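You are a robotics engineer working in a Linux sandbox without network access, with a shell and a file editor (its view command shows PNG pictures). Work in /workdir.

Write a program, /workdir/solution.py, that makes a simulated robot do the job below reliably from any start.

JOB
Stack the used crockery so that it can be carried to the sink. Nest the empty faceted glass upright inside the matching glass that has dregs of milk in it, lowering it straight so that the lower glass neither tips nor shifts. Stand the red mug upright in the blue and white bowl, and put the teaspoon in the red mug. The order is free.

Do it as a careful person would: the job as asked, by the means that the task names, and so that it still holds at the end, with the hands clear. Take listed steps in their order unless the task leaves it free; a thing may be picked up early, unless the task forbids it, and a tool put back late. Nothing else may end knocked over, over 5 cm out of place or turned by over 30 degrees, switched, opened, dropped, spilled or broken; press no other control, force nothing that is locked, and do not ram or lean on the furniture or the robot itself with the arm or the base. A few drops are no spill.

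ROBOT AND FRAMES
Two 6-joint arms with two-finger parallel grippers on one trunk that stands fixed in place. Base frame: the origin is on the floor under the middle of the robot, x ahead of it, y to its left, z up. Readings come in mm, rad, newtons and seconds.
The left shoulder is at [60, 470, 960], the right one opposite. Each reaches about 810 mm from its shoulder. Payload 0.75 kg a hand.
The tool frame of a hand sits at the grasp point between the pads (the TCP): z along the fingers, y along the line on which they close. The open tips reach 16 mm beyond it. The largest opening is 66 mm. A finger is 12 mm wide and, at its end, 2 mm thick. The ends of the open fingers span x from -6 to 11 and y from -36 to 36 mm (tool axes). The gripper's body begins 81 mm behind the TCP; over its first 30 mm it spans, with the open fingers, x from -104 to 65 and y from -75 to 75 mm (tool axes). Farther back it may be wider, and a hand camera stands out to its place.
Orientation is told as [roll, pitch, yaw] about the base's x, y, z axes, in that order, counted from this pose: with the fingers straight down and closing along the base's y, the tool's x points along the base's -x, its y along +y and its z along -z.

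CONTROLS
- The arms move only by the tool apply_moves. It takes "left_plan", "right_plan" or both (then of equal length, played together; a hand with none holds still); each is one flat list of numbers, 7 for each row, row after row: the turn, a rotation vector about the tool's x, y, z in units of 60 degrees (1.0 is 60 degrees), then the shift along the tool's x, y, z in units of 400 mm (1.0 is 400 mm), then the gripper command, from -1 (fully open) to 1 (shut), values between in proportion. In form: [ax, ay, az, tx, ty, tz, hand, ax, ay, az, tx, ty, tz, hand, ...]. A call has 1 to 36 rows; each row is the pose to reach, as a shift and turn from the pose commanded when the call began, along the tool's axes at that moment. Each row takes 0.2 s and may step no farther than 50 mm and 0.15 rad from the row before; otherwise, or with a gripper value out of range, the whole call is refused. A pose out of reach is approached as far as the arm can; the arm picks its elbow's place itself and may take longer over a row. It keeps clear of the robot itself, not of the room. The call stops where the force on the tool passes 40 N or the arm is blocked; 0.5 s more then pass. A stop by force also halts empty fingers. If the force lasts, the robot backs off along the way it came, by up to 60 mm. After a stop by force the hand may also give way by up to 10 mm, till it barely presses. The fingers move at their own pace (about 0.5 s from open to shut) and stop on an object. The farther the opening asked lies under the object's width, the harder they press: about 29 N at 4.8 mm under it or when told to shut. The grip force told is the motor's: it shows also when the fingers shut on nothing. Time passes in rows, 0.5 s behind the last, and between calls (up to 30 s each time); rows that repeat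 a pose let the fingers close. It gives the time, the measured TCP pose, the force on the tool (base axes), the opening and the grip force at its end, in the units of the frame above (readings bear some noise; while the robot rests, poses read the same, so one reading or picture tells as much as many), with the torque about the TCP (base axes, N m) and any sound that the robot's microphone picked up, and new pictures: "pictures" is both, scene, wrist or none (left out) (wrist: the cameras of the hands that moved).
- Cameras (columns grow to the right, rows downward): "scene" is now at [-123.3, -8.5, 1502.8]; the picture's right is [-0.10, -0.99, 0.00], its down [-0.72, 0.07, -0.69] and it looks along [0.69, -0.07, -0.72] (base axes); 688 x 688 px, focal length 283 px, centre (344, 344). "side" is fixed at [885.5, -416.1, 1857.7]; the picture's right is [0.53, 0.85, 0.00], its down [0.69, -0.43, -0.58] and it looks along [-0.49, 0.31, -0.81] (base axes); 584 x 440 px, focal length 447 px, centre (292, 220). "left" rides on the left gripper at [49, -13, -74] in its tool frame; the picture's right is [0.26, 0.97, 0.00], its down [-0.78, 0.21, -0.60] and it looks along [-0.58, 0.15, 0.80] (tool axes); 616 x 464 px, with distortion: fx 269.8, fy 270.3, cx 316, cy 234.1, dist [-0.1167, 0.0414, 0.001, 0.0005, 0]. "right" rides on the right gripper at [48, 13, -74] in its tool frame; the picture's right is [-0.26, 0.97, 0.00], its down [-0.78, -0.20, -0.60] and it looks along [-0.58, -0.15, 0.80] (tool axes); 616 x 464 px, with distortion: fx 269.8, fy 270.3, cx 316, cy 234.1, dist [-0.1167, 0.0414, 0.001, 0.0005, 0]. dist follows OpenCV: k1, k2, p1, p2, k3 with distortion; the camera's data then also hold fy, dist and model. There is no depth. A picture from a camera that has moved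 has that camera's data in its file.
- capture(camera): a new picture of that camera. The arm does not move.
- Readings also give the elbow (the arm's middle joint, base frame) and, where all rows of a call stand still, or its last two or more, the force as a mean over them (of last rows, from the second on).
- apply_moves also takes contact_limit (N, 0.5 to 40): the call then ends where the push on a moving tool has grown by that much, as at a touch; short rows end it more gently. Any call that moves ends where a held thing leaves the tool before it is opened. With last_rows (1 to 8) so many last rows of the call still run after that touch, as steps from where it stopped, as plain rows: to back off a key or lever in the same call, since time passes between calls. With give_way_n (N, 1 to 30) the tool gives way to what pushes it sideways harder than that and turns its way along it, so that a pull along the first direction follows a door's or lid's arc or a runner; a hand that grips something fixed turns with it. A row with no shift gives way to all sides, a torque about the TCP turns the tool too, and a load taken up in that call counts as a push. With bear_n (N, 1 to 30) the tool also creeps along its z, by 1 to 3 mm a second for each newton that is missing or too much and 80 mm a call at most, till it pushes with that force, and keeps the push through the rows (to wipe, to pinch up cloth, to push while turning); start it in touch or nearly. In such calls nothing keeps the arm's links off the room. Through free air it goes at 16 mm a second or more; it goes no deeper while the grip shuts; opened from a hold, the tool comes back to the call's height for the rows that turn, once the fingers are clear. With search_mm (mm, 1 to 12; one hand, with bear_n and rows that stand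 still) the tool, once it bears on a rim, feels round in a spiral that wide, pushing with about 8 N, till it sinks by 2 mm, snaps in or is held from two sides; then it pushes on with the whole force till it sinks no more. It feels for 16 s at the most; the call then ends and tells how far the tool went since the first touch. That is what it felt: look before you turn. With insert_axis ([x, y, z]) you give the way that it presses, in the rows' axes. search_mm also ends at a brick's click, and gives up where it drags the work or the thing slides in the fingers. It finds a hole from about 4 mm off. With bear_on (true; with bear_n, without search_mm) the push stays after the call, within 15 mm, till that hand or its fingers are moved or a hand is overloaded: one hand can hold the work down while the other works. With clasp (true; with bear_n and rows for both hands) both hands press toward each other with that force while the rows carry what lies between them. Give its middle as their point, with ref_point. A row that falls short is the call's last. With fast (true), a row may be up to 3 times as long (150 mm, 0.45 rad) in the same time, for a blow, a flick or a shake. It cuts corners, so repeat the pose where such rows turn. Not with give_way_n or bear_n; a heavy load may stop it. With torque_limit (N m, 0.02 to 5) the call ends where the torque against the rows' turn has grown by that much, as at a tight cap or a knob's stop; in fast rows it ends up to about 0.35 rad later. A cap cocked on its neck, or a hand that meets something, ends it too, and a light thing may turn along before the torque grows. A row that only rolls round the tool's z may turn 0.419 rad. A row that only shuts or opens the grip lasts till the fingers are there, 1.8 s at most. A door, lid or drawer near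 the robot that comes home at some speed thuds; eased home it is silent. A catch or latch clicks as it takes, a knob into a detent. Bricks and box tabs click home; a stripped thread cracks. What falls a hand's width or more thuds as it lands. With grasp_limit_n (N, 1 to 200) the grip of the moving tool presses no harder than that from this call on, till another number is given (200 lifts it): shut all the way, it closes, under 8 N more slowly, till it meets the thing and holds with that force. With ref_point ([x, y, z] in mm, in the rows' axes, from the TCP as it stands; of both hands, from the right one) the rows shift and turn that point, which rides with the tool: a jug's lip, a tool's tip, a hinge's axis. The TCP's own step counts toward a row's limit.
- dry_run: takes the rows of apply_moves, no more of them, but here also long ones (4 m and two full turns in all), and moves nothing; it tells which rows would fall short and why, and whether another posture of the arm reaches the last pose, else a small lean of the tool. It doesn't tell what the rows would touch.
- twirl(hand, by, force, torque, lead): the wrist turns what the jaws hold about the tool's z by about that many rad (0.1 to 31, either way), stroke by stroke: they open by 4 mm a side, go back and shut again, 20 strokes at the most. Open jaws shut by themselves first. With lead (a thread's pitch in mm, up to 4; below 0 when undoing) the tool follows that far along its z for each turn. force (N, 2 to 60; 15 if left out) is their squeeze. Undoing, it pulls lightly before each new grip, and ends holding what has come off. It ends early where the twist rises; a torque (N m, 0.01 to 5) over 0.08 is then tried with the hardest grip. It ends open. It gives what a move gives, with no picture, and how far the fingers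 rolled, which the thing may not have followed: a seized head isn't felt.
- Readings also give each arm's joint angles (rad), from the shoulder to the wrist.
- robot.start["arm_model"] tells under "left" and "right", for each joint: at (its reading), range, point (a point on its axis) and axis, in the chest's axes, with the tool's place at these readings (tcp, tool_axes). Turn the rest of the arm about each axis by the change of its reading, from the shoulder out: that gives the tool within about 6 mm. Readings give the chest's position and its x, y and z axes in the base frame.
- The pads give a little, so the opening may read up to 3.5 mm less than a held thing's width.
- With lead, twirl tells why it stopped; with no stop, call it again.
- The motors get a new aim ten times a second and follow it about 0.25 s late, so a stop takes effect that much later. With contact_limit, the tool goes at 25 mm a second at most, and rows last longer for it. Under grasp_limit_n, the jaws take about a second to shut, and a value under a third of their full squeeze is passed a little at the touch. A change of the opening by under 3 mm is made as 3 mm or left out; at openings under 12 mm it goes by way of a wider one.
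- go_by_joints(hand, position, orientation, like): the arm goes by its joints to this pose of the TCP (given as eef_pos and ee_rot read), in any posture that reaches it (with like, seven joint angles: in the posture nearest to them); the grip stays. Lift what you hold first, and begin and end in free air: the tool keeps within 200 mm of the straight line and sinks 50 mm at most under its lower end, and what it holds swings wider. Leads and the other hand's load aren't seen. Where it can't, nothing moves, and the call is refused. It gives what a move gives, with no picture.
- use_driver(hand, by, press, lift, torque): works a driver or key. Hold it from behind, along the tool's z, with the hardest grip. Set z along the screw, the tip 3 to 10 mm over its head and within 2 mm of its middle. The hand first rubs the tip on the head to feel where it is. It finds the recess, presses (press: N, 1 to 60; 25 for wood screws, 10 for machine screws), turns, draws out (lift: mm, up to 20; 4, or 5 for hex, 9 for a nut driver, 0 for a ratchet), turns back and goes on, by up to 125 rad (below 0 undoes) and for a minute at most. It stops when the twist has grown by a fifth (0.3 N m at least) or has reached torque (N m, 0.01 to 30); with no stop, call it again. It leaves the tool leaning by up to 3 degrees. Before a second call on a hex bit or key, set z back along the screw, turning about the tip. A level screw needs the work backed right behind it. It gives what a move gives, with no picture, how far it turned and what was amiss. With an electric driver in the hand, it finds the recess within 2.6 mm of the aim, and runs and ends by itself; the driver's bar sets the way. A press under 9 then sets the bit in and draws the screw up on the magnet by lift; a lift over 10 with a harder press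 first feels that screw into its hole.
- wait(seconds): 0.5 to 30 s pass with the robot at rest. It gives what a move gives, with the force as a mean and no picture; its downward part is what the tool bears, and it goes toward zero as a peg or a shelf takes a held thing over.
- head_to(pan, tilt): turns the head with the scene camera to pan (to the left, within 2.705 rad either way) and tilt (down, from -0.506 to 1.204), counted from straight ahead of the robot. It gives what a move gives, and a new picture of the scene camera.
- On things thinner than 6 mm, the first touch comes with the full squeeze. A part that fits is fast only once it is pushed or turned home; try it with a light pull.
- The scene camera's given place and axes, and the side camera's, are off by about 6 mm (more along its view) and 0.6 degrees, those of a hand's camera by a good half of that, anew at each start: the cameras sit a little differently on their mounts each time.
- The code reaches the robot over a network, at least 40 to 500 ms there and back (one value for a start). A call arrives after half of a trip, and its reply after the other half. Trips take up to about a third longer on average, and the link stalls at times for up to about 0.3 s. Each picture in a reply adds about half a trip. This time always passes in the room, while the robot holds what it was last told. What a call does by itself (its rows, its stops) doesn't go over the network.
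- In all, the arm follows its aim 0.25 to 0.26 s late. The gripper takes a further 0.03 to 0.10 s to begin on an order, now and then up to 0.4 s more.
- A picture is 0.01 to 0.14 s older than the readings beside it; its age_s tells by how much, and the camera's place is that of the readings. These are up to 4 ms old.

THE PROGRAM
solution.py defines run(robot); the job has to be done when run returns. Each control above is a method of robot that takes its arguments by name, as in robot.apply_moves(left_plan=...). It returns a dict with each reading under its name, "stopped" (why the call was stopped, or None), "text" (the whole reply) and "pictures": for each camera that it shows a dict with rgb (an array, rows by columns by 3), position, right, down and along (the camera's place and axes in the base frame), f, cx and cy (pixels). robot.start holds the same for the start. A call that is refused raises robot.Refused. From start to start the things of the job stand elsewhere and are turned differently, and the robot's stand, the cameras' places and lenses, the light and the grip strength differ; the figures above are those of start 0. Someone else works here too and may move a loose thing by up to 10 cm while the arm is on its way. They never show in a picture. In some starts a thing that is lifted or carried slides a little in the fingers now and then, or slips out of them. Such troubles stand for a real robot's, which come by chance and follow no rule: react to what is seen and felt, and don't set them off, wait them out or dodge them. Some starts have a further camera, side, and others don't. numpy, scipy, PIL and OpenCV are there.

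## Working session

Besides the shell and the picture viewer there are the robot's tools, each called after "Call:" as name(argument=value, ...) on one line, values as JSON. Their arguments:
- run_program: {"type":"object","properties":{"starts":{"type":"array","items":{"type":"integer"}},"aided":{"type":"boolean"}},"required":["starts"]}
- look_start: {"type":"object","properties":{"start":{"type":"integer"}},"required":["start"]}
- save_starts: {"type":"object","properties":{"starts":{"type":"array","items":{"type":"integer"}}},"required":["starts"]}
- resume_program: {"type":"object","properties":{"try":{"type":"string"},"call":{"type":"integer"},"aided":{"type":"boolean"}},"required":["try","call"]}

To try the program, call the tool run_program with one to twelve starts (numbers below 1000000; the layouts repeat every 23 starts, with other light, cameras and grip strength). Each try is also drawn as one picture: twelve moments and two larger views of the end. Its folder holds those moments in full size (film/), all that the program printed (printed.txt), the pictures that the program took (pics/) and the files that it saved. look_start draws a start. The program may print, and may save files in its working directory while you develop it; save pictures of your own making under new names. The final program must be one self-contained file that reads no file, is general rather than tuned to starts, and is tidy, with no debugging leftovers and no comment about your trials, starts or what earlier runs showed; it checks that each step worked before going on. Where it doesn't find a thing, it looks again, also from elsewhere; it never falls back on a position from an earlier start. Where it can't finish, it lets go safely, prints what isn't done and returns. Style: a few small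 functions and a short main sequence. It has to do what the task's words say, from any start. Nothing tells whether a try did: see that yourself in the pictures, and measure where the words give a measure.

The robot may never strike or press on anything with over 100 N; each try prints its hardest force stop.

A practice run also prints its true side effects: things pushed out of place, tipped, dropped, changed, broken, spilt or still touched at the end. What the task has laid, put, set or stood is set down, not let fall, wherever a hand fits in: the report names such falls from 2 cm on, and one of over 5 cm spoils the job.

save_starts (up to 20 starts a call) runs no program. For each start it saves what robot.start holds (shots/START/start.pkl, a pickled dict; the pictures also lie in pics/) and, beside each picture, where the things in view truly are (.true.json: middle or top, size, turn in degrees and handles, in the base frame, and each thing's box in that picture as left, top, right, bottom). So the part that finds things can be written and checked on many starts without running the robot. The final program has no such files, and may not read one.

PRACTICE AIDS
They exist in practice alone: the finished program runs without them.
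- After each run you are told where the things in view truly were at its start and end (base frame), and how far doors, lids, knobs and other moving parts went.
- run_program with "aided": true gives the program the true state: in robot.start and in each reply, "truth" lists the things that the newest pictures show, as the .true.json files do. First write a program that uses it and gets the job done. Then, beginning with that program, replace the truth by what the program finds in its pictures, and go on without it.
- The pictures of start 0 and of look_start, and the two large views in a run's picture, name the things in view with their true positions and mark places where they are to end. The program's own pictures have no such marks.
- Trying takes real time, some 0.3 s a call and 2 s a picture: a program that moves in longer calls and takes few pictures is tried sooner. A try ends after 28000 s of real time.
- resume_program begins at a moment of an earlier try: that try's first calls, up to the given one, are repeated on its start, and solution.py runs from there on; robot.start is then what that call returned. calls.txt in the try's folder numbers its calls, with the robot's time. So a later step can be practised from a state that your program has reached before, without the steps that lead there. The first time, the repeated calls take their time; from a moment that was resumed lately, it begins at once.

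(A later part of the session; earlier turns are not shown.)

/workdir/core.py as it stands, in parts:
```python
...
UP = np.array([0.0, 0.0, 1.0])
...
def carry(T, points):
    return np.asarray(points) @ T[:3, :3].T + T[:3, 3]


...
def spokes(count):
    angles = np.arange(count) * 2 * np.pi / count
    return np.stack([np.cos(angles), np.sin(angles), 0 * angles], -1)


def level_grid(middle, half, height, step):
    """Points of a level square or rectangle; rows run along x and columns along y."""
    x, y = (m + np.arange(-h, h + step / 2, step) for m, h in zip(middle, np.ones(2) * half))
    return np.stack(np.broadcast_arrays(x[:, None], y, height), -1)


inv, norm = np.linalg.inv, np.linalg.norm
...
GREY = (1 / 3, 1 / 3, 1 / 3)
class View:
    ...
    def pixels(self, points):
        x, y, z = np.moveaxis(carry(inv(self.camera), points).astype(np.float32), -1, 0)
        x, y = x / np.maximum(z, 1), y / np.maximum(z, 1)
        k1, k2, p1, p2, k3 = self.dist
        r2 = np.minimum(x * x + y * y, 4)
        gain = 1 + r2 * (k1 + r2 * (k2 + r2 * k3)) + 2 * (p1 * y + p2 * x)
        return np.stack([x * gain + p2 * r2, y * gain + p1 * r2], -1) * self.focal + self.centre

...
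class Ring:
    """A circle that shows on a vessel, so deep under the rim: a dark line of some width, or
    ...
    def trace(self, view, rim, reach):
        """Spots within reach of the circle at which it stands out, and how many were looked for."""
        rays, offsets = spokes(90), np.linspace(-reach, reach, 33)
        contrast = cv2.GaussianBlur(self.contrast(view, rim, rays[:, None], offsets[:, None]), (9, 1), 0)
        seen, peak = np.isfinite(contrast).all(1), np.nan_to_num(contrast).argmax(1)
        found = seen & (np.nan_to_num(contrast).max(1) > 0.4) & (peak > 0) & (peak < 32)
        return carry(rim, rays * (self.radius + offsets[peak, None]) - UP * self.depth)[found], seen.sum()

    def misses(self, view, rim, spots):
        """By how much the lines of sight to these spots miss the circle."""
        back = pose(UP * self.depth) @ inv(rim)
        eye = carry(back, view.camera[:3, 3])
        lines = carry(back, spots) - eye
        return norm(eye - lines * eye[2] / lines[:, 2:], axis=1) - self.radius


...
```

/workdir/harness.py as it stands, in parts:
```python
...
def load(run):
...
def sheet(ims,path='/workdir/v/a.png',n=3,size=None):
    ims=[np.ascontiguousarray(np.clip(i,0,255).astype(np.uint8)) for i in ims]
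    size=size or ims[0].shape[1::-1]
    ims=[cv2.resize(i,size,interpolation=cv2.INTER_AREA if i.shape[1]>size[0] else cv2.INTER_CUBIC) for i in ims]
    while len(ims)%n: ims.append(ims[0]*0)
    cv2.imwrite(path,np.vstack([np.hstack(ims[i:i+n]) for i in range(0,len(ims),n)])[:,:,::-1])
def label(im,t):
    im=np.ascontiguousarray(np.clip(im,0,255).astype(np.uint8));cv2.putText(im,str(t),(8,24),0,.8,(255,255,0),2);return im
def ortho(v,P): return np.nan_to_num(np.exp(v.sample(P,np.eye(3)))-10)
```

```bash
cd /workdir; cat src/e_hand.py src/f_plan.py
```

```text
# ---------------------------------------------------------------- hands

WIDE_OPEN, AJAR = 66.0, 28.0
CLEAR_OF_ALL = COUNTER + 160
SAG = np.array([0.0, 0.014, -0.002, 0.0, 0.003, 0.0])
SLACK = np.array([0.002, 0.015, 0.006, 0.0025, 0.0035, 0.003])


class Hand:
    """One arm. Its moves take true poses and allow for the slack that friction gives the joints."""

    def __init__(self, robot, side, edge):
        self.robot, self.side, self.reply = robot, side, robot.start
        self.aim, self.opening, self.sag = self.read, WIDE_OPEN, SAG
        self.load = self.hold = None
        self.open_pictures = [robot.start["pictures"][side]]
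        self.told_mount = inv(self.read) @ View(self.open_pictures[0]).camera
        self.survey = Survey(side, self.told_mount, edge)

    @property
    def read(self):
        T = pose(self.reply[self.side + "_eef_pos"])
        T[:3, :3] = Rotation.from_euler("xyz", self.reply[self.side + "_ee_rot"]).as_matrix()
        return T @ FINGERS_DOWN

    @property
    def joints(self):
        return inverse(self.side, self.read)

    @property
    def tool(self):
        return self.survey.tool(self.joints)

    @property
    def gap(self):
        return self.reply[self.side + "_finger_gap"]

    def room(self, T):
        """How far the tightest joint stays from the end of its working range at this pose."""
        joints = self.survey.joints(T)
        return min((joints - JOINT_LOW).min(), (JOINT_HIGH - joints).min())

    def within_reach(self, T):
        """The pose, drawn level toward the shoulder as far as the arm's length asks for."""
        wrist = carry(T, -UP * WRIST_TO_TCP) - shoulder(self.side)
        excess = max(0, 1 - np.sqrt(max(WRIST_REACH ** 2 - wrist[2] ** 2, 0)) / norm(wrist[:2]))
        return pose(-excess * wrist * (1, 1, 0)) @ T

    def send(self, aims):
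        """Command these poses in turn, and check that the arm was not stopped and kept its load."""
        path = [self.aim]
        for aim in aims:
            start, change = path[-1], difference(aim, path[-1])
            count = int(max(norm(change[:3]) / 45, norm(change[3:]) / 0.145)) + 1
            path += [nudged(start, change * (i + 1) / count) for i in range(count)]
        for first in range(1, len(path), 36):
            rows = inv(self.aim) @ np.array(path[first:first + 36])
            plan = [np.r_[turn_of(row) / (60 * DEG), row[:3, 3] / 400, 1 - 2 * self.opening / WIDE_OPEN]
                    for row in rows]
            try:
                self.reply = self.robot.apply_moves(**{self.side + "_plan": np.ravel(plan).tolist()})
            except self.robot.Refused as refusal:
                raise Trouble(f"the {self.side} arm refuses a move: {refusal}") from None
            self.aim = self.read if self.reply["stopped"] else self.aim @ rows[-1]
            if self.load and not self.load.gaps[0] < self.gap < self.load.gaps[1]:
                lost, self.load, self.sag = self.load, None, SAG
                lost.pose = pose((*(self.tool @ self.hold)[:2, 3], COUNTER + lost.height))
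                raise Trouble(f"the {lost.name} is not between the fingers")
            if self.reply["stopped"]:
                raise Trouble(f"the {self.side} arm {self.reply['stopped']}")

    def follow(self, path):
        """Go through these true poses, aiming each joint ahead by as much as it will trail."""
        start = last = self.joints
        lag, aims = last - inverse(self.side, self.aim), []
        for joints in np.minimum([self.survey.joints(T) for T in path], JOINT_HIGH + 0.06):
            weight = np.array([0, 0.015 * joints[1], 0, 0, 0, 0])
            lag = np.clip(lag - 20 * (joints - last), self.sag - SLACK, self.sag + SLACK + 2 * weight)
            aims += [forward(self.side, q - lag) for q in ([joints] if aims else [last, joints])]
            last = joints
        self.send(aims + aims[-1:])
        self.sag = self.sag + 0.7 * (abs(last - start) > 0.002) * np.clip(self.joints - last, -0.02, 0.02)

    def lowest(self, T):
        """The height of the lowest point of the load, or else of the fingertips, at this pose."""
        points = carry(self.hold, self.load.outline()) if self.load else [(0, 0, 16)]
        return carry(T, points)[:, 2].min()

    def at_height(self, T, floor):
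        return self.within_reach(raised(T, floor - self.lowest(T)))

    def lifted(self, T, floor):
        return self.at_height(T, max(floor, self.lowest(T)))

    def arc(self, target):
        """The tool poses from here to the target if all joints turn evenly."""
        start, end = self.joints, self.survey.joints(target)
        count = int(max(abs(end - start).sum() / 0.14, norm((target - self.tool)[:3, 3]) / 25)) + 1
        return [self.survey.tool(joints) for joints in np.linspace(start, end, count + 1)]

    def route(self, target):
        """That arc, bent so that the load goes straight and leans no more than at its ends."""
        arc = self.arc(target)
        for T, between in zip(arc, np.linspace(arc[0], target, len(arc))):
            T = pose(turn=np.cross(T[:3, :3] @ between[2, :3], UP)) @ T
            yield pose(((between - T) @ self.hold)[:3, 3]) @ T

    def swing(self, target):
        """Move along the arc to a pose, but never lower than at the lower end."""
        target = self.within_reach(target)
        floor = min(self.lowest(self.tool), self.lowest(target))
        self.follow([self.lifted(T, floor) for T in self.arc(target)[1:]])

    def slide(self, target, step=12.0):
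        """Move in a straight line, by so many mm a row."""
        start = self.tool
        change = difference(target, start)
        count = int(max(norm(change[:3]) / step, norm(change[3:]) / 0.05)) + 1
        self.follow([nudged(start, change * (i + 1) / count) for i in range(count)])

    def settle(self, target):
        """Slide to a pose in free air, and correct what is left over."""
        for _ in range(3):
            self.slide(target)
            if norm(difference(target, self.tool) * (1, 1, 0.5, 80, 80, 40)) < 1.3:
                break

    def lower(self, target):
        """Go straight down toward a pose in ever shorter moves till the hand is borne and stays
        behind, and stop pressing; gives the height over that pose at which it ends."""
        def aim_at(*heights):
            self.send([forward(self.side, self.survey.joints(raised(target, h)) - lag) for h in heights])
            return (self.tool - target)[2, 3]

        self.slide(raised(self.tool, -6), 3)
        lag, pressed = self.joints - inverse(self.side, self.aim), -6
        height = left = (self.tool - target)[2, 3]
        while left > 1.5 and pressed < (4 if self.load and left < 25 else 7):
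            step = np.clip(left / 4.5, 3, 8)
            height -= step
            sunk = left - (left := aim_at(height + step / 2, height, height))
            pressed = 0 if sunk > step / 2 else pressed + step - sunk
        return aim_at(height + pressed) if pressed > 2 else left

    def grip(self, opening):
        self.opening = opening
        self.send([self.aim] * 3)

    def let_go(self):
        self.load, self.sag = None, SAG
        self.grip(AJAR)

    def look(self):
        """Take a picture: empty, the hand learns from it where it is, else how it holds its load."""
        picture = self.robot.capture(camera=self.side)["pictures"][self.side]
        if self.opening == WIDE_OPEN and len(self.open_pictures) < 4:
            self.open_pictures.append(picture)
            self.survey.mount = calibrate_mount(self.open_pictures, self.told_mount)
        view = hand_view(picture, self.tool, self.survey.mount, self.gap)
        if self.load is None:
            self.survey.add(view, self.joints)
            return view
        if (hold := self.load.measure_held(view, self.tool, self.hold)) is None:
            raise Trouble(f"the {self.load.name} does not show in the hand")
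        self.hold = hold
        if self.load.opaque:
            view.hide(carry(self.tool @ hold, self.load.outline()))
        return view

    def lookout(self, point, distance, spin=0.0):
        """The steepest pose within easy reach from which the fingers point at this point."""
        outward = pose(point) @ turn_z(heading(point - shoulder(self.side)))
        poses = [outward @ FINGERS_DOWN @ turn_y(-tilt * DEG) @ turn_z(spin) @ pose(-UP * distance)
                 for tilt in range(0, 56, 5)]
        return self.lifted(max(poses, key=lambda T: min(self.room(T), 0.15)), CLEAR_OF_ALL)

    def park(self):
        home = pose(shoulder(self.side) + (230, 0, 210)) @ FINGERS_DOWN
        if norm(difference(home, self.tool) * (1, 1, 1, 200, 200, 200)) > 50:
            self.swing(home)

    def calibrate(self):
        """Look at the counter from several poses till the pictures fit together."""
        for ahead, aside, distance, spin in ((90, 90, 230, 0), (120, 110, 190, 0.3), (130, 90, 190, -0.6),
                                             (150, 150, 200, 0), (160, 200, 180, 0.5), (120, 180, 220, 0)):
            y = shoulder(self.side)[1]
            self.swing(self.lookout(np.array([self.survey.edge + ahead, y - np.sign(y) * aside, COUNTER]),
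                                    distance, spin))
            self.look()
            if len(self.survey.matches) > 1:
                return True
        raise Trouble(f"the {self.side} camera cannot make out the counter")


# ---------------------------------------------------------------- planning

HAND_BALLS = np.array([(3.5, side * y, z, radius) for side in (1, -1) for y, z, radius in
                       ((20, -10, 10), (25, -30, 17), (29, -50, 24), (55, -85, 28))]
                      + [(0, 0, -85, 28), (49, 0, -80, 22), (-50, 0, -110, 35), (-85, 0, -112, 33),
                         (0, 0, -150, 45), (0, 0, -200, 45)])
TOO_TIGHT = 10.0  # A cost that no plan accepts, but that a load already in the hand may have to pay.


def offsets(points, things):
    """How far each point lies beside and above each thing, taken as an upright cylinder."""
    outlines = [carry(thing.pose, thing.outline()) for thing in things]
    circles = [cv2.minEnclosingCircle(outline[:, :2].astype(np.float32)) for outline in outlines]
    return (np.array([norm(points[:, :2] - middle, axis=1) - radius for middle, radius in circles]),
            np.array([points[:, 2] - outline[:, 2].max() for outline in outlines]))


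def clearance(points, radii, things):
    """The least gap between these balls and the things."""
    return (norm(np.maximum(offsets(points, things), 0), axis=0) - radii).min()


def headroom(points, radii, things, margin):
    """How far these balls have to rise to pass over the counter and all things within a margin."""
    aside, above = offsets(points, things)
    return (radii - np.where(aside < radii + margin, above, points[:, 2] - COUNTER)).max()


def hover_height(thing, goal, others):
    """From how far over a goal a thing has to come down straight."""
    return 14 + headroom(carry(goal, thing.outline()), 0, others, 10)


def pose_cost(hand, T, others, rise=0):
    """How awkward it is for the hand to come down by this rise to a pose; infinite if it cannot."""
    room = min(hand.room(T), hand.room(raised(T, max(rise, 28))),
               hand.room(hand.within_reach(raised(T, 110))) + 0.1)
    if room < -0.12:
        return np.inf
    balls, radii = carry(T, HAND_BALLS[:, :3]), HAND_BALLS[:, 3]
    gap = min(clearance(balls, radii, others), (balls[:, 2] - radii).min() - COUNTER + 5)
    if gap < 0:
        return np.inf
    return 4 * max(0.3 - room, 0) + max(20 - gap, 0) / 10 + TOO_TIGHT * (room < 0.03 or gap < 4)


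def best_goal(hand, thing, hold, goals, others):
    """The cheapest of these poses to bring a thing to that is held so, as (cost, goal)."""
    rise = hover_height(thing, goals[0], others)
    costs = [pose_cost(hand, goal @ inv(hold), others, rise) for goal in goals]
    travels = [abs(hand.survey.joints(goal @ inv(hold)) - hand.joints).max() for goal in goals]
    best = np.argmin(np.add(costs, 0.2 * np.array(travels)))
    return costs[best], goals[best]


def best_grasp(hands, thing, goals, others):
    """The hand and grasp that take a thing to one of these goals most easily, or None."""
    options = [(cost + pose_cost(hand, thing.pose @ grasp, others), hand, grasp)
               for hand in hands for cost, grasp in thing.grasps(hand.side)]
    best, choice = TOO_TIGHT, None
    for cost, hand, grasp in sorted(options, key=lambda option: option[0]):
        if cost >= best:
            break
        cost += best_goal(hand, thing, inv(grasp), goals, others)[0]
        if cost < best:
            best, choice = cost, (hand, grasp)
    return choice
```

```bash
cd /workdir; cat src/g_job.py
```

```text
# ---------------------------------------------------------------- the job

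class Kitchen:
    """The hands, and what is known of the counter and the things on it."""

    def __init__(self, robot, things):
        self.robot, self.things = robot, things
        self.edge = find_edge(View(robot.head_to(pan=0.0, tilt=0.8)["pictures"]["scene"]))
        self.hands = [Hand(robot, side, self.edge) for side in ("left", "right")]

    def others(self, thing):
        return [other for other in self.things if other is not thing and other.pose is not None]

    def hand_near(self, point, liked=None):
        """The hand to look at a point with; the other one gets out of its way."""
        nearest = min(self.hands, key=lambda hand: norm(point - shoulder(hand.side)))
        hand = liked if liked and norm(point - shoulder(liked.side)) < 700 else nearest
        self.make_way_for(hand)
        return hand

    def make_way_for(self, hand):
        for other in self.hands:
            if other is not hand:
                other.park()

    def overview(self):
        """The head camera's view, with the empty hands out of its way."""
        self.make_way_for(next((hand for hand in self.hands if hand.load), None))
        return View(self.robot.capture(camera="scene")["pictures"]["scene"])

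    def spot(self, view, thing):
        """Poses along the counter at which this view may show a thing, the likeliest first."""
        for other in self.others(thing) if isinstance(thing, Spoon) else ():
            view.hide(carry(other.pose, other.outline() * 1.2))
        middle = np.array([self.edge + thing.strip / 2, 0, COUNTER + thing.height])
        return thing.candidates(view, middle, (thing.strip / 2, 600))[:3]

    def get_bearings(self):
        """Spot all things roughly, and have each hand learn its true geometry."""
        view = self.overview()
        for thing in self.things:
            thing.pose = next(iter(self.spot(view, thing)), None)
        return all(hand.calibrate() for hand in self.hands)

    def guesses(self, thing):
        """Points round which to look for a thing: its last place, then ever less likely ones."""
        if thing.pose is not None:
            yield thing.pose[:3, 3]
        yield from (T[:3, 3] for T in self.spot(self.overview(), thing))
        for ahead, y in itertools.product(range(70, thing.strip - 80, 140), range(-500, 501, 200)):
            yield np.array([self.edge + ahead, y, COUNTER + thing.height])

    def free_places(self, thing):
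        """Poses in which a thing could stand on the counter, well clear of the others."""
        places = [pose((self.edge + ahead, y, COUNTER + thing.height)) @ turn_z(yaw * DEG) for ahead, y, yaw
                  in itertools.product((60, 100, 140, 180), range(-400, 401, 50), range(0, 360, 30))]
        outlines = [carry(T, thing.outline()) for T in places]
        return [T for T, outline in zip(places, outlines)
                if outline[:, 0].min() > self.edge + 25 and clearance(outline, 0, self.others(thing)) > 45]


def refind(view, thing, doubt=STANDING):
    """Whether the view shows a thing close to where it was, and if so, take its exact pose."""
    if (found := thing.measure(view, thing.pose, doubt)) is not None:
        thing.pose = found
    return found is not None


def locate(kitchen, thing, liked):
    """Find a thing with an empty hand's camera and measure it from close by; gives that hand and its view."""
    for guess in kitchen.guesses(thing):
        hand = kitchen.hand_near(guess, liked)
        hand.swing(hand.lookout(guess, 200))
        wide = hand.look()
        for near in thing.candidates(wide, guess, 130)[:3]:
            near = thing.measure(wide, near)
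            if near is None or near[0, 3] > kitchen.edge + thing.strip or not thing.looks_right(wide, near):
                continue
            hand.swing(hand.lookout(near[:3, 3], 130, 1.2 if hand.side == "right" else -1.2))
            close = hand.look()
            if (found := thing.measure(close, near)) is not None:
                thing.pose = thing.turned([wide, close], found)
                return hand, close
    raise Trouble(f"the {thing.name} is nowhere to be seen")


def plan(kitchen, thing, target):
    """The hand and grasp for a thing, and the stopovers to choose from if it needs one."""
    others = kitchen.others(thing)
    if choice := best_grasp(kitchen.hands, thing, thing.seats(target), others):
        return *choice, None
    base = min((shoulder(hand.side) for hand in kitchen.hands), key=lambda at: norm(at - target.pose[:3, 3]))
    places = sorted(kitchen.free_places(thing), key=lambda T: max(norm(carry(T, thing.wrist) - base), 380)
                    + 0.2 * norm((T - thing.pose)[:3, 3]))
    for first in range(0, len(places), 36):
        if choice := best_grasp(kitchen.hands, thing, places[first:first + 36], others):
            return *choice, places[first:first + 36]
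    raise Trouble(f"no hand can take the {thing.name} where it stands")


def pick_up(hand, thing, grasp):
    """Come down on a thing while watching it, take it, and see that it comes along."""
    for move, height in ((hand.swing, 95), (hand.slide, 50)):
        move(hand.within_reach(raised(thing.pose @ grasp, height)))
        if not refind(hand.look(), thing, CLOSE_BY):
            raise Trouble(f"the {thing.name} is no longer where it was")
    hand.grip(AJAR)
    hand.settle(raised(thing.pose @ grasp, 28))
    if (short := hand.lower(raised(thing.pose @ grasp, -thing.sink)) - thing.sink) > 8:
        raise Trouble(f"the fingers do not get round the {thing.name}")
    hand.grip(0)
    hand.load, hand.hold = thing, inv(raised(grasp, short))
    hand.slide(raised(hand.tool, 15), 3)
    hand.look()


def carry_to(kitchen, hand, goal):
    """Carry the load to over a goal, low over the counter till something stands near its way."""
    balls = np.r_[HAND_BALLS, [(*point, 0) for point in carry(hand.hold, hand.load.outline())]]
    path, floor, others = [hand.tool], hand.lowest(hand.tool), kitchen.others(hand.load)
    for T in hand.route(goal @ inv(hand.hold)):
        margin = min(12 + 0.3 * norm(((T - path[0]) @ hand.hold)[:2, 3]), 50)
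        needed = 22 + hand.lowest(T) + headroom(carry(T, balls[:, :3]), balls[:, 3], others, margin)
        while floor < needed - 2:
            floor = min(floor + 25, needed)
            path.append(hand.at_height(path[-1], floor))
        path.append(hand.at_height(T, floor))
    hand.follow(path[1:])


def hover(kitchen, hand, goals):
    """Bring the load over the easiest of these goals, and give that goal."""
    cost, goal = best_goal(hand, hand.load, hand.hold, goals, kitchen.others(hand.load))
    if cost == np.inf:
        raise Trouble(f"the {hand.side} hand cannot reach where the {hand.load.name} is to go")
    carry_to(kitchen, hand, goal)
    return goal


def set_down(kitchen, hand, goal, leeway):
    """Lower the load straight till it is borne, let go if that is at about the goal, and withdraw."""
    thing, target = hand.load, goal @ inv(hand.hold)
    hand.settle(hand.within_reach(raised(target, hover_height(thing, goal, kitchen.others(thing)))))
    if not leeway[0] < hand.lower(raised(target, -thing.depth)) - thing.depth < leeway[1]:
        raise Trouble(f"the {thing.name} does not come to rest where it should")
    thing.pose = goal
    withdraw(hand)


def withdraw(hand):
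    hand.let_go()
    hand.slide(raised(hand.tool, 25), 5)
    hand.slide(hand.lifted(hand.tool, CLEAR_OF_ALL))
    hand.grip(WIDE_OPEN)


def put(kitchen, thing, target):
    """Put a thing into its target, or at least nearer to it; tells whether it is in."""
    recover(kitchen)
    saw_target, view = locate(kitchen, target, None)
    if thing.is_in(view, target):
        return True
    saw_thing, _ = locate(kitchen, thing, saw_target)
    hand, grasp, stopovers = plan(kitchen, thing, target)
    if hand is not saw_target and not stopovers:
        _, view = locate(kitchen, target, hand)
    if hand is not saw_thing:
        locate(kitchen, thing, hand)
    kitchen.make_way_for(hand)
    pick_up(hand, thing, grasp)
    if stopovers:
        set_down(kitchen, hand, hover(kitchen, hand, stopovers), thing.leeway)
        return False
    refind(view, target)  # The hand has since learnt better from where it took that view.
    seat = hover(kitchen, hand, thing.seats(target))
    if target.has_moved(hand.look()):
        raise Trouble(f"the {target.name} is no longer where it was")
    set_down(kitchen, hand, seat, thing.leeway)
    hand.swing(hand.lookout(target.pose[:3, 3], 160))
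    refind(view := hand.look(), target)
    return thing.is_in(view, target)


def recover(kitchen):
    """After trouble, put back what is still held and bring the hands clear."""
    for hand in kitchen.hands:
        if thing := hand.load:
            carry_to(kitchen, hand, thing.pose)
            set_down(kitchen, hand, thing.pose, (-20, 35))
        if hand.opening < WIDE_OPEN or hand.lowest(hand.tool) < CLEAR_OF_ALL - 10:
            withdraw(hand)
    return True


def persist(tries, step, *arguments):
    """Repeat a step till it tells that it worked; tells whether it did."""
    for _ in range(tries):
        try:
            if step(*arguments):
                return True
        except Trouble as trouble:
            print(f"Trouble: {trouble}.")
    return False


def run(robot):
    glass = Vessel("empty glass", (GLASS_RIM, GLASS_LEDGE, GLASS_FLOOR), (90, 117))
    milk_glass = Vessel("glass with milk", (GLASS_RIM, GLASS_LEDGE), (90,), milk=True)
    mug = Vessel("red mug", (MUG_RIM,), (95, 109), tint=RED, handle=True)
    bowl = Vessel("bowl", (BOWL_RIM,), (68,), tint=BLUE)
    spoon = Spoon()
    kitchen = Kitchen(robot, [bowl, mug, milk_glass, glass, spoon])
    persist(2, kitchen.get_bearings)
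    for thing, target in ((glass, milk_glass), (mug, bowl), (spoon, mug)):
        if not persist(7, put, kitchen, thing, target):
            print(f"Not done: the {thing.name} is not in the {target.name}.")
    persist(3, recover, kitchen)
    kitchen.make_way_for(None)
```

```bash
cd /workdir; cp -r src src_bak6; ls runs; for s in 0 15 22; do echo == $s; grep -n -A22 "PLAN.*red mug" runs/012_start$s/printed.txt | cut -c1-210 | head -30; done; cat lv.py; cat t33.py
```

```text
003_start2
004_start2
004_start4
004_start5
005_start2
006_start2
007_start2
008_start2
009_start4
010_start1
010_start4
011_start0
011_start15
011_start17
011_start20
011_start22
011_start7
012_start0
012_start15
012_start16
012_start20
012_start22
012_start7
== 0
38:PLAN t198 red mug left tilt 50 [-0.9  0.6  1.   0.2  0.6  2.8]  [-0.7  0.8 -1.5  1.9  1.3  1.7] [-0.3 -0.4  1.6] 22
39- v25 c96 red mug: a=1.00 [ 535.4  -10.4 1017. ] yaw 80 tilt 0.0 d [-5.1  3.9  2. ] | err [-3.6  1.3  2.5] true yaw 81.0 tilt 0
40- v26 c98 red mug: a=1.00 [ 535.7  -10.4 1016.7] yaw 80 tilt 0.0 d [ 0.2  0.  -0.3] | err [-3.4  1.3  2.2] true yaw 81.0 tilt 0
41-   lower c115 left 4.5 gap 27.7 off [-0.6  0.1] 47:23.2/-4 .. 20:6.8/5 17:4.9/5 14:4.4/8 11:4.3/7 8:4.2/10 16:4.5/-2
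42- v27 c118 HELD red mug: a=1.00 [ 536.5   -9.7 1022.3] yaw 81 tilt 1.5 hold [  5.3 -37.1  10.4] chg [-1.7  1.   4.2 -0.1 -0.6 -1.1] | err [-2.1  4.1  1.8] true yaw 83.0 tilt 7
43- v22 c118 bowl: a=0.97 [452.9 229.  988. ] yaw -0 tilt 0.0 d [-4.8  0.6  0. ] | err [-2.1  1.   0. ] true yaw 135.0 tilt 0
44-  carried c119 t249 lowest 86 off [ 0.4 -2. ] [-0.8 -0.1  1.8  0.6  0.8  2.3]
45- v28 c120 HELD red mug: a=1.00 [ 455.1  221.2 1101.3] yaw 105 tilt 0.8 hold [  5.3 -37.5  10.2] chg [ 0.  -0.4 -0.1 -0.2  0.9 -0.3] | err [-3.1  4.4  0.8] true yaw 106.0 tilt 7
46-  MOVED? v28 bowl False sum 0.0 seen 0 at [-6 -2]
47-   lower c135 left 8.7 gap 5.7 off [-0.2 -0.3] 76:75.0/6 .. 16:17.3/5 12:12.4/6 9:11.1/7 6:10.3/7 3:9.8/9 10:8.7/-2
48-  let go 5.7 [ 454.8  222.2 1027.1] yaw 104 tilt 0.6
49- v29 c142 bowl: a=0.83 [453.3 227.9 988. ] yaw -0 tilt 0.0 d [ 0.4 -1.1  0. ] | err [-1.7 -0.1  0. ] true yaw 136.0 tilt 0
50-  located red mug [ 444.3  220.3 1030.7] yaw 104 tilt 7.2 | err [-11.6  -0.4   2.2] true yaw 105.0 tilt 10
51-  IS_IN v29 red mug True 1.0 [ 444.3  220.3 1030.7] yaw 104 tilt 7.2 [('facet', 541, -402, 997, 1), ('facet', 541, -402, 965, 0), ('mug', 451, 239, 981, 10), ('cerea', 455, 228, 954, 0), ('teasp', 418, 30, 9
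52- v30 c144 red mug: a=1.00 [ 443.2  221.1 1032.8] yaw -0 tilt 7.4 d [-0.2  0.4  2.1] | err [-12.8   0.5   4.3] true yaw 105.0 tilt 10
53- v31 c146 red mug: a=1.00 [ 444.1  219.9 1031.7] yaw -0 tilt 5.5 d [ 0.9 -1.3 -1.1] | err [-11.8  -0.8   3.2] true yaw 105.0 tilt 10
54-  located red mug [ 444.1  219.9 1031.7] yaw 104 tilt 5.5 | err [-11.8  -0.8   3.2] true yaw 105.0 tilt 10
55-  IS_IN v31 teaspoon False 1.0 [422.3  36.1 920. ] yaw 95 tilt 0.0 False
56- v32 c148 teaspoon: a=0.80 [415.   31.8 920. ] yaw 98 tilt 0.0 d [0.6 0.7 0. ] | err [-3.   1.8  0. ] true yaw 98.0 tilt 0
57- v33 c150 teaspoon: a=0.90 [415.3  30.5 920. ] yaw 97 tilt 0.0 d [ 0.3 -1.3  0. ] | err [-2.7  0.5  0. ] true yaw 98.0 tilt 0
58-  located teaspoon [415.3  30.5 920. ] yaw 97 tilt 0.0 | err [-2.7  0.5  0. ] true yaw 98.0 tilt 0
59-PLAN t309 teaspoon left tilt 20 [-0.8  0.7  0.9 -0.2  1.2 -2.5] relay [-0.8  0.4 -0.4  2.   0.7  1.7] [-0.8 -0.1 -0.1] 42
60- v34 c152 teaspoon: a=0.91 [415.7  30.9 920. ] yaw 98 tilt 0.0 d [0.4 0.4 0. ] | err [-2.3  0.9  0. ] true yaw 98.0 tilt 0
== 15
57:PLAN t216 red mug left tilt 50 [-0.8  0.6  1.  -0.4  0.7 -2.6]  [ 1.1  0.2 -0.5 -2.7 -0.1 -2.6] [-0.7  0.1  2. ] 8
58- v27 c123 red mug: a=0.94 [ 563.7  -11.1 1015. ] yaw 0 tilt 0.0 d [ 1.1  0.2 -0. ] | err [3.4 1.4 0.5] true yaw 103.0 tilt 0
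59- v28 c125 red mug: a=0.99 [ 563.2  -11.2 1015. ] yaw 0 tilt 0.0 d [-0.5 -0.1 -0. ] | err [2.9 1.3 0.5] true yaw 103.0 tilt 0
60-  located red mug [ 563.2  -11.2 1015. ] yaw 104 tilt 0.0 | err [2.9 1.3 0.5] true yaw 103.0 tilt 0
61- v29 c127 red mug: a=1.00 [ 562.8  -11.2 1014.9] yaw 104 tilt 0.0 d [-0.4  0.1 -0.1] | err [2.6 1.3 0.4] true yaw 103.0 tilt 0
62- v30 c129 red mug: a=1.00 [ 563.3  -11.2 1015.2] yaw 104 tilt 0.0 d [0.4 0.  0.2] | err [3.  1.4 0.7] true yaw 103.0 tilt 0
63-   lower c143 left 2.7 gap 28.2 off [-1.2  1.2] 45:27.1/6 .. 28:10.0/4 25:5.2/4 22:3.8/5 19:3.2/5 16:3.2/7 23:2.7/-7
64- v31 c146 HELD red mug: a=1.00 [ 562.6  -10.6 1022.8] yaw 105 tilt 1.7 hold [  6.2 -37.7   9.8] chg [-2.1  0.4  4.8 -0.4  0.3 -1.5] | err [5.4 3.6 0.3] true yaw 106.0 tilt 7
65- v24 c146 bowl: a=0.92 [457.9 295.7 988. ] yaw 0 tilt 0.0 d [-0.6  0.1  0. ] | err [ 2.9 -0.3  0. ] true yaw -22.0 tilt 0
66-  carried c148 t271 lowest 83 off [ 0.7 -0.7] [-0.2 -0.2  1.9 -0.7  1.  -1.9]
67- v32 c149 HELD red mug: a=1.00 [ 460.   288.8 1099.2] yaw 105 tilt 1.3 hold [  6.6 -37.4   9.2] chg [ 0.4  0.3 -0.6 -0.2  1.5  0.2] | err [2.1 4.1 2.7] true yaw 105.0 tilt 8
68-  MOVED? v32 bowl False sum -4.0 seen 5 at [-1  0]
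69-   lower c166 left 9.9 gap 5.4 off [-0.3 -1.6] 73:75.3/5 .. 9:14.9/5 6:13.0/7 3:11.7/7 -0:10.8/10 -3:10.2/16 3:9.9/-0
70-  let go 5.4 [ 459.3  287.9 1028.4] yaw 105 tilt 1.3
71- v33 c173 bowl: a=1.00 [458.8 291.2 988. ] yaw 0 tilt 0.0 d [ 0.8 -4.5 -0. ] | err [ 2.8 -0.8  0. ] true yaw -17.0 tilt 0
72-  located red mug [ 455.   289.2 1033.6] yaw 104 tilt 4.0 | err [-4.6  4.6  6.1] true yaw 104.0 tilt 9
73-  IS_IN v33 red mug True 1.0 [ 455.   289.2 1033.6] yaw 104 tilt 4.0 [('facet', 606, -399, 995, 1), ('facet', 606, -400, 965, 0), ('mug', 455, 303, 980, 9), ('cerea', 456, 292, 954, 0), ('teasp', 438, 85, 92
74- v34 c175 red mug: a=0.97 [ 452.7  290.  1035.6] yaw 0 tilt 4.9 d [0.2 0.4 2. ] | err [-6.9  5.5  8.1] true yaw 104.0 tilt 9
75- v35 c177 red mug: a=1.00 [ 456.3  288.8 1030.8] yaw 0 tilt 4.9 d [ 3.5 -1.2 -4.7] | err [-3.3  4.3  3.3] true yaw 104.0 tilt 9
76-  located red mug [ 456.3  288.8 1030.8] yaw 104 tilt 4.9 | err [-3.3  4.3  3.3] true yaw 104.0 tilt 9
77-  IS_IN v35 teaspoon False 1.0 [443.8  89.6 920. ] yaw 95 tilt 0.0 False
78- v36 c179 teaspoon: a=0.85 [441.1  82.4 920. ] yaw 99 tilt 0.0 d [-0.7 -2.2  0. ] | err [ 3.1 -2.6  0. ] true yaw 98.0 tilt 0
79- v37 c181 teaspoon: a=0.90 [440.1  85.1 920. ] yaw 99 tilt 0.0 d [-1.1  2.7  0. ] | err [2.1 0.1 0. ] true yaw 98.0 tilt 0
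== 22
36:PLAN t130 red mug right tilt 50 [0.4 0.4 1.4 1.  1.4 1.4]  [ 2.3  0.2 -0.2 -4.4  0.1  3.1] [-0.7 -0.3  1.4] 28
37- v19 c76 bowl: a=0.52 [391.7 124.9 988. ] yaw -0 tilt 0.0 d [-1.1 -1.1 -0. ] | err [-7.3  1.9  0. ] true yaw -53.0 tilt 0
38- v20 c78 bowl: a=0.79 [392.5 125.1 988. ] yaw -0 tilt 0.0 d [0.8 0.2 0. ] | err [-6.5  2.1  0. ] true yaw -53.0 tilt 0
39-  located bowl [392.5 125.1 988. ] yaw -0 tilt 0.0 | err [-6.5  2.1  0. ] true yaw -53.0 tilt 0
40- v21 c80 red mug: a=1.00 [ 458.4 -115.8 1016.7] yaw 96 tilt 0.0 d [-0.3 -0.4  1.7] | err [-4.9  3.1  2.2] true yaw 97.0 tilt 0
41- v22 c82 red mug: a=1.00 [ 458.5 -115.9 1016.6] yaw 96 tilt 0.0 d [ 0.  -0.2 -0. ] | err [-4.8  2.9  2.1] true yaw 97.0 tilt 0
42-   lower c94 left 3.1 gap 28.2 off [0.8 2. ] 30:21.7/6 .. 16:6.6/6 13:4.4/6 10:3.6/8 7:3.2/11 4:2.9/14 11:3.1/4
43- v23 c97 HELD red mug: a=1.00 [ 459.2 -114.7 1021.4] yaw 95 tilt 3.4 hold [ 5.6 37.7  8.5] chg [-2.4 -0.4  3.3  0.9 -2.8  2. ] | err [-1.1  5.2 -1.1] true yaw 94.0 tilt 7
44- v20 c97 bowl: a=0.79 [392.8 125.2 988. ] yaw 0 tilt 0.0 d [ 0.3  0.1 -0. ] | err [-6.2  2.2  0. ] true yaw -53.0 tilt 0
45-  carried c98 t175 lowest 83 off [-0.1 -0.1] [1.  0.5 0.9 0.3 0.8 2.7]
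46- v24 c99 HELD red mug: a=1.00 [ 389.5  119.2 1098.7] yaw 60 tilt 2.0 hold [ 5.3 37.8  8.4] chg [-0.3  0.1 -0.  -0.2  2.8 -0.2] | err [-6.3 -0.2 -1.8] true yaw 61.0 tilt 8
47-  MOVED? v24 bowl False sum 0.0 seen 0 at [-6 -6]
48-   lower c114 left 8.6 gap 6.3 off [-1.6 -1.5] 111:71.4/6 .. 54:15.7/1 50:12.8/0 47:9.8/0 44:9.2/0 41:8.8/0 46:8.6/-9
49-  let go 6.3 [ 388.   118.  1026.9] yaw 60 tilt 0.6
50- v25 c120 bowl: a=0.60 [391.1 123.9 988. ] yaw 0 tilt 0.0 d [-1.7 -1.2 -0. ] | err [-7.9  0.9  0. ] true yaw -53.0 tilt 0
51-  located red mug [ 386.4  116.2 1027.3] yaw 24 tilt 6.4 | err [-8.7 -3.1 -0.2] true yaw 62.0 tilt 6
52-  IS_IN v25 red mug True 1.0 [ 386.4  116.2 1027.3] yaw 24 tilt 6.4 [('facet', 408, -407, 993, 0), ('facet', 408, -407, 965, 0), ('mug', 404, 136, 980, 6), ('cerea', 399, 123, 954, 0), ('teasp', 328, -109, 9
53- v26 c123 red mug: a=1.00 [ 392.6  115.4 1030. ] yaw -0 tilt 5.6 d [-1.8  0.2  2.7] | err [-2.5 -3.8  2.5] true yaw 62.0 tilt 6
54- v27 c125 red mug: a=1.00 [ 393.4  114.2 1028.9] yaw -0 tilt 5.7 d [ 0.8 -1.2 -1.1] | err [-1.7 -5.   1.4] true yaw 62.0 tilt 6
55-  located red mug [ 393.4  114.2 1028.9] yaw 60 tilt 5.7 | err [-1.7 -5.   1.4] true yaw 62.0 tilt 6
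56-  IS_IN v27 teaspoon False 1.0 [ 309.9 -115.   920. ] yaw 105 tilt 0.0 False
57- v28 c127 teaspoon: a=0.82 [ 326.6 -103.9  920. ] yaw 101 tilt 0.0 d [-0.7  1.   0. ] | err [-1.4  5.1  0. ] true yaw 101.0 tilt 0
58- v29 c129 teaspoon: a=0.87 [ 328.1 -109.8  920. ] yaw 102 tilt 0.0 d [ 1.4 -5.9  0. ] | err [ 0.1 -0.8  0. ] true yaw 101.0 tilt 0
import sys
from harness import *
from core import *
V=load(sys.argv[1]);idx=[int(a) for a in sys.argv[2:]] or range(len(V))
R={'empty glass':40.2,'glass with milk':40.2,'red mug':37.3,'bowl':73}
ims=[]
for k in idx:
    v=V[k];im=np.clip(v.rgb*1.3,0,255).astype(np.uint8)
    for n,name,j,near,r in V.calls:
        if j==k:
            P=spokes(30)*R[name] if name in R else spoon_edges()[0].reshape(-1,3)[::2]
            for u in v.pixels(carry(near if r is None else r,P)): cv2.circle(im,tuple(np.clip(u,-99,999).astype(int)),2,(255,0,255) if r is None else (0,255,0),-1)
    ims.append(label(im,k))
n=len(idx)
sheet(ims,n=3 if n<10 else 4 if n<17 else 6,size=(616,464) if n<10 else (462,348) if n<17 else (308,232))
from harness import *
from core import *
for run in ('011_start20','011_start0','011_start17','011_start22','010_start4','010_start1','009_start4'):
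    L=load(run);n=0
    for c in L.calls:
        kind,name,k,near,r=c
        if kind=='measure' and name=='red mug' and r is not None and r[2,3]>1024 and L.raw[k]['gap']>60:
            tr=L.raw[k]['truth'];m=[t for t in tr if t['name']=='mug'];b=[t for t in tr if t['name']=='cereal bowl']
            if not m or not b: continue
            m,b=m[0],b[0];Y=turn_z(-m['yaw']*DEG)[:3,:3]
            print(run,k,'axis(handle frame) deg',(Y@r[:3,2])[:2]/DEG,'true tilt',m['tilt'],'centre-bowl',(Y@(np.array(m['centre'])-b['centre']))-(19,0,0),'z',m['centre'][2],m['size'],'rim z',r[2,3].round(1));n+=1
            if n>1: break
```

```bash
cd /workdir; cat > t38.py <<'E'
import sys
from harness import *
from core import *
ims=[]
for run,k in (('012_start0',27),('012_start15',31),('012_start22',23),('012_start20',None),('012_start16',None),('012_start7',None)):
    L=load(run)
    c=[c for c in L.calls if c[0]=='held' and c[1]=='red mug'][0]
    k=c[2];v=L[k];T=c[4]
    im=np.clip(v.rgb*1.2,0,255).astype(np.uint8)
    for P,col in ((spokes(40)*38.1,(0,255,0)),(spokes(40)*33-UP*88,(0,0,255))):
        for u in v.pixels(carry(T,P)): cv2.circle(im,tuple(np.clip(u,-99,999).astype(int)),1,col,-1)
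    tr=[t for t in v.truth if t['name']=='mug']
    ims.append(label(im,f"{run} {k} true {tr[0]['tilt']}"));print(tr, carry(inv(T),v.camera[:3,3]))
sheet(ims)
E
python3 t38.py
```

```text
[{'name': 'mug', 'centre': [541.0, 5.0, 973.0], 'size': [116.0, 78.0, 95.0], 'yaw': 83.0, 'tilt': 7, 'foot_top_z': [918.0, 1028.0], 'handles': [[547.0, 58.0, 976.0]]}, {'name': 'mug', 'centre': [905.0, -70.0, 967.0], 'size': [116.0, 78.0, 95.0], 'yaw': 110.0, 'tilt': 0, 'foot_top_z': [920.0, 1015.0], 'handles': [[887.0, -20.0, 975.0]]}] [-2.7 46.2 83. ]
[{'name': 'mug', 'centre': [552.0, 4.0, 975.0], 'size': [116.0, 78.0, 95.0], 'yaw': 106.0, 'tilt': 7, 'foot_top_z': [919.0, 1030.0], 'handles': [[537.0, 56.0, 976.0]]}, {'name': 'mug', 'centre': [905.0, -70.0, 967.0], 'size': [116.0, 78.0, 95.0], 'yaw': 110.0, 'tilt': 0, 'foot_top_z': [920.0, 1015.0], 'handles': [[887.0, -20.0, 975.0]]}] [31.  38.  84.1]
[{'name': 'mug', 'centre': [459.0, -101.0, 975.0], 'size': [116.0, 78.0, 95.0], 'yaw': 94.0, 'tilt': 7, 'foot_top_z': [920.0, 1030.0], 'handles': [[456.0, -48.0, 988.0]]}, {'name': 'mug', 'centre': [805.0, -170.0, 967.0], 'size': [116.0, 78.0, 95.0], 'yaw': 110.0, 'tilt': 0, 'foot_top_z': [920.0, 1015.0], 'handles': [[787.0, -120.0, 975.0]]}] [-43.9  14.3  75.7]
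[{'name': 'mug', 'centre': [438.0, 118.0, 975.0], 'size': [116.0, 78.0, 95.0], 'yaw': 95.0, 'tilt': 1, 'foot_top_z': [926.0, 1023.0], 'handles': [[433.0, 172.0, 982.0]]}] [ 8.8 26.4 80.4]
[{'name': 'mug', 'centre': [484.0, 119.0, 976.0], 'size': [116.0, 78.0, 95.0], 'yaw': 10.0, 'tilt': 2, 'foot_top_z': [926.0, 1025.0], 'handles': [[536.0, 129.0, 982.0]]}] [-23.6  -7.2  81. ]
[{'name': 'mug', 'centre': [563.0, 9.0, 971.0], 'size': [116.0, 78.0, 95.0], 'yaw': 74.0, 'tilt': 6, 'foot_top_z': [917.0, 1026.0], 'handles': [[578.0, 61.0, 974.0]]}, {'name': 'mug', 'centre': [905.0, -70.0, 967.0], 'size': [116.0, 78.0, 95.0], 'yaw': 110.0, 'tilt': 0, 'foot_top_z': [920.0, 1015.0], 'handles': [[887.0, -20.0, 975.0]]}] [ 2.3 37.5 80.4]
```

View /workdir/v/a.png

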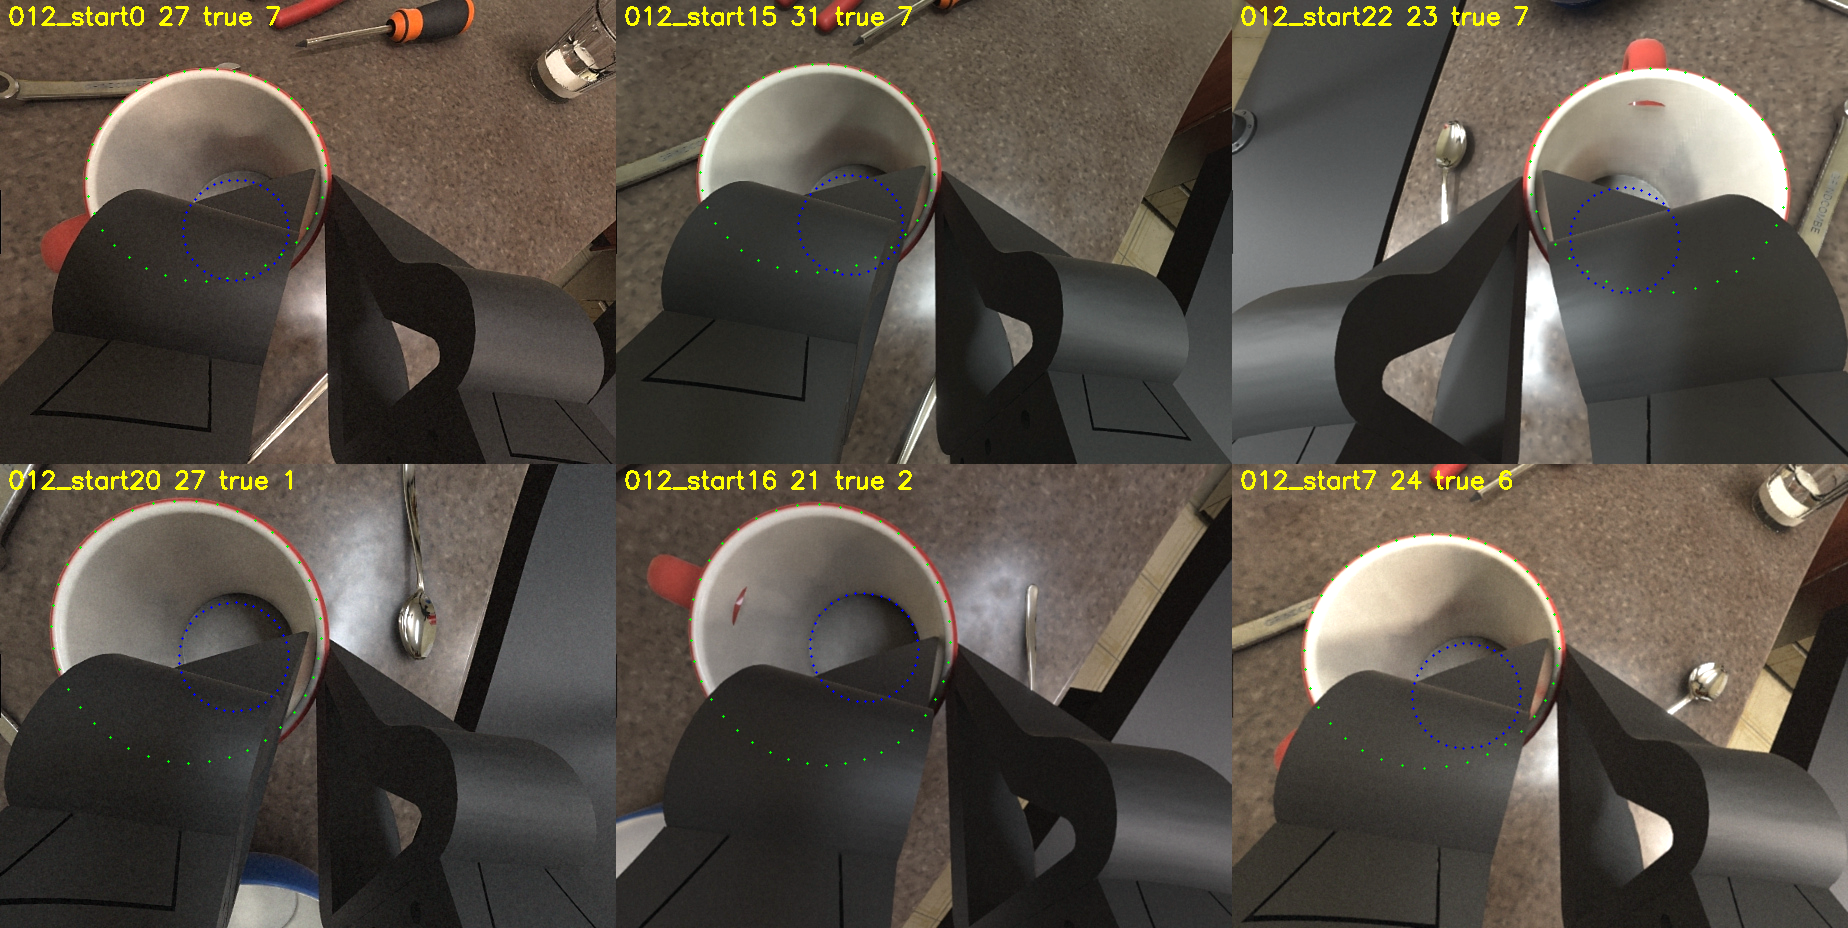

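```bash
cd /workdir; cat > t39.py <<'E'
import sys
from harness import *
from core import *
ims=[];data=[]
F=Ring(33,(-1/3,)*3,0.15,depth=88)
for run in ('012_start0','012_start15','012_start22','012_start20','012_start16','012_start7','011_start17','010_start4','010_start1'):
    L=load(run)
    cs=[c for c in L.calls if c[0]=='measure' and c[1]=='red mug' and c[4] is not None and c[4][2,3]<1021]
    for c in cs[:4]:
        k=c[2];v=L[k];T=c[4]
        spots,n=F.trace(v,T,7)
        data.append((v,T,spots))
        P=level_grid((0,0),48,-88,.5)
        o=ortho(v,carry(T,P))*1.2
        for s in carry(inv(T),spots): cv2.circle(o,(int((s[1]+48)*2),int((s[0]+48)*2)),0,(0,255,0),-1)
        ims.append(label(o,f"{run[9:]} {k}"))
sheet(ims,n=9)
def res(p): return np.concatenate([Ring(p[0],GREY,1,depth=p[1]).misses(v,T,s) for v,T,s in data])
f=least_squares(res,[33,88],loss='soft_l1',f_scale=.5);print(f.x,np.percentile(abs(f.fun),[50,75,90]))
E
python3 t39.py
```

```text
[34.  84.7] [1.5 3.2 4.7]
```

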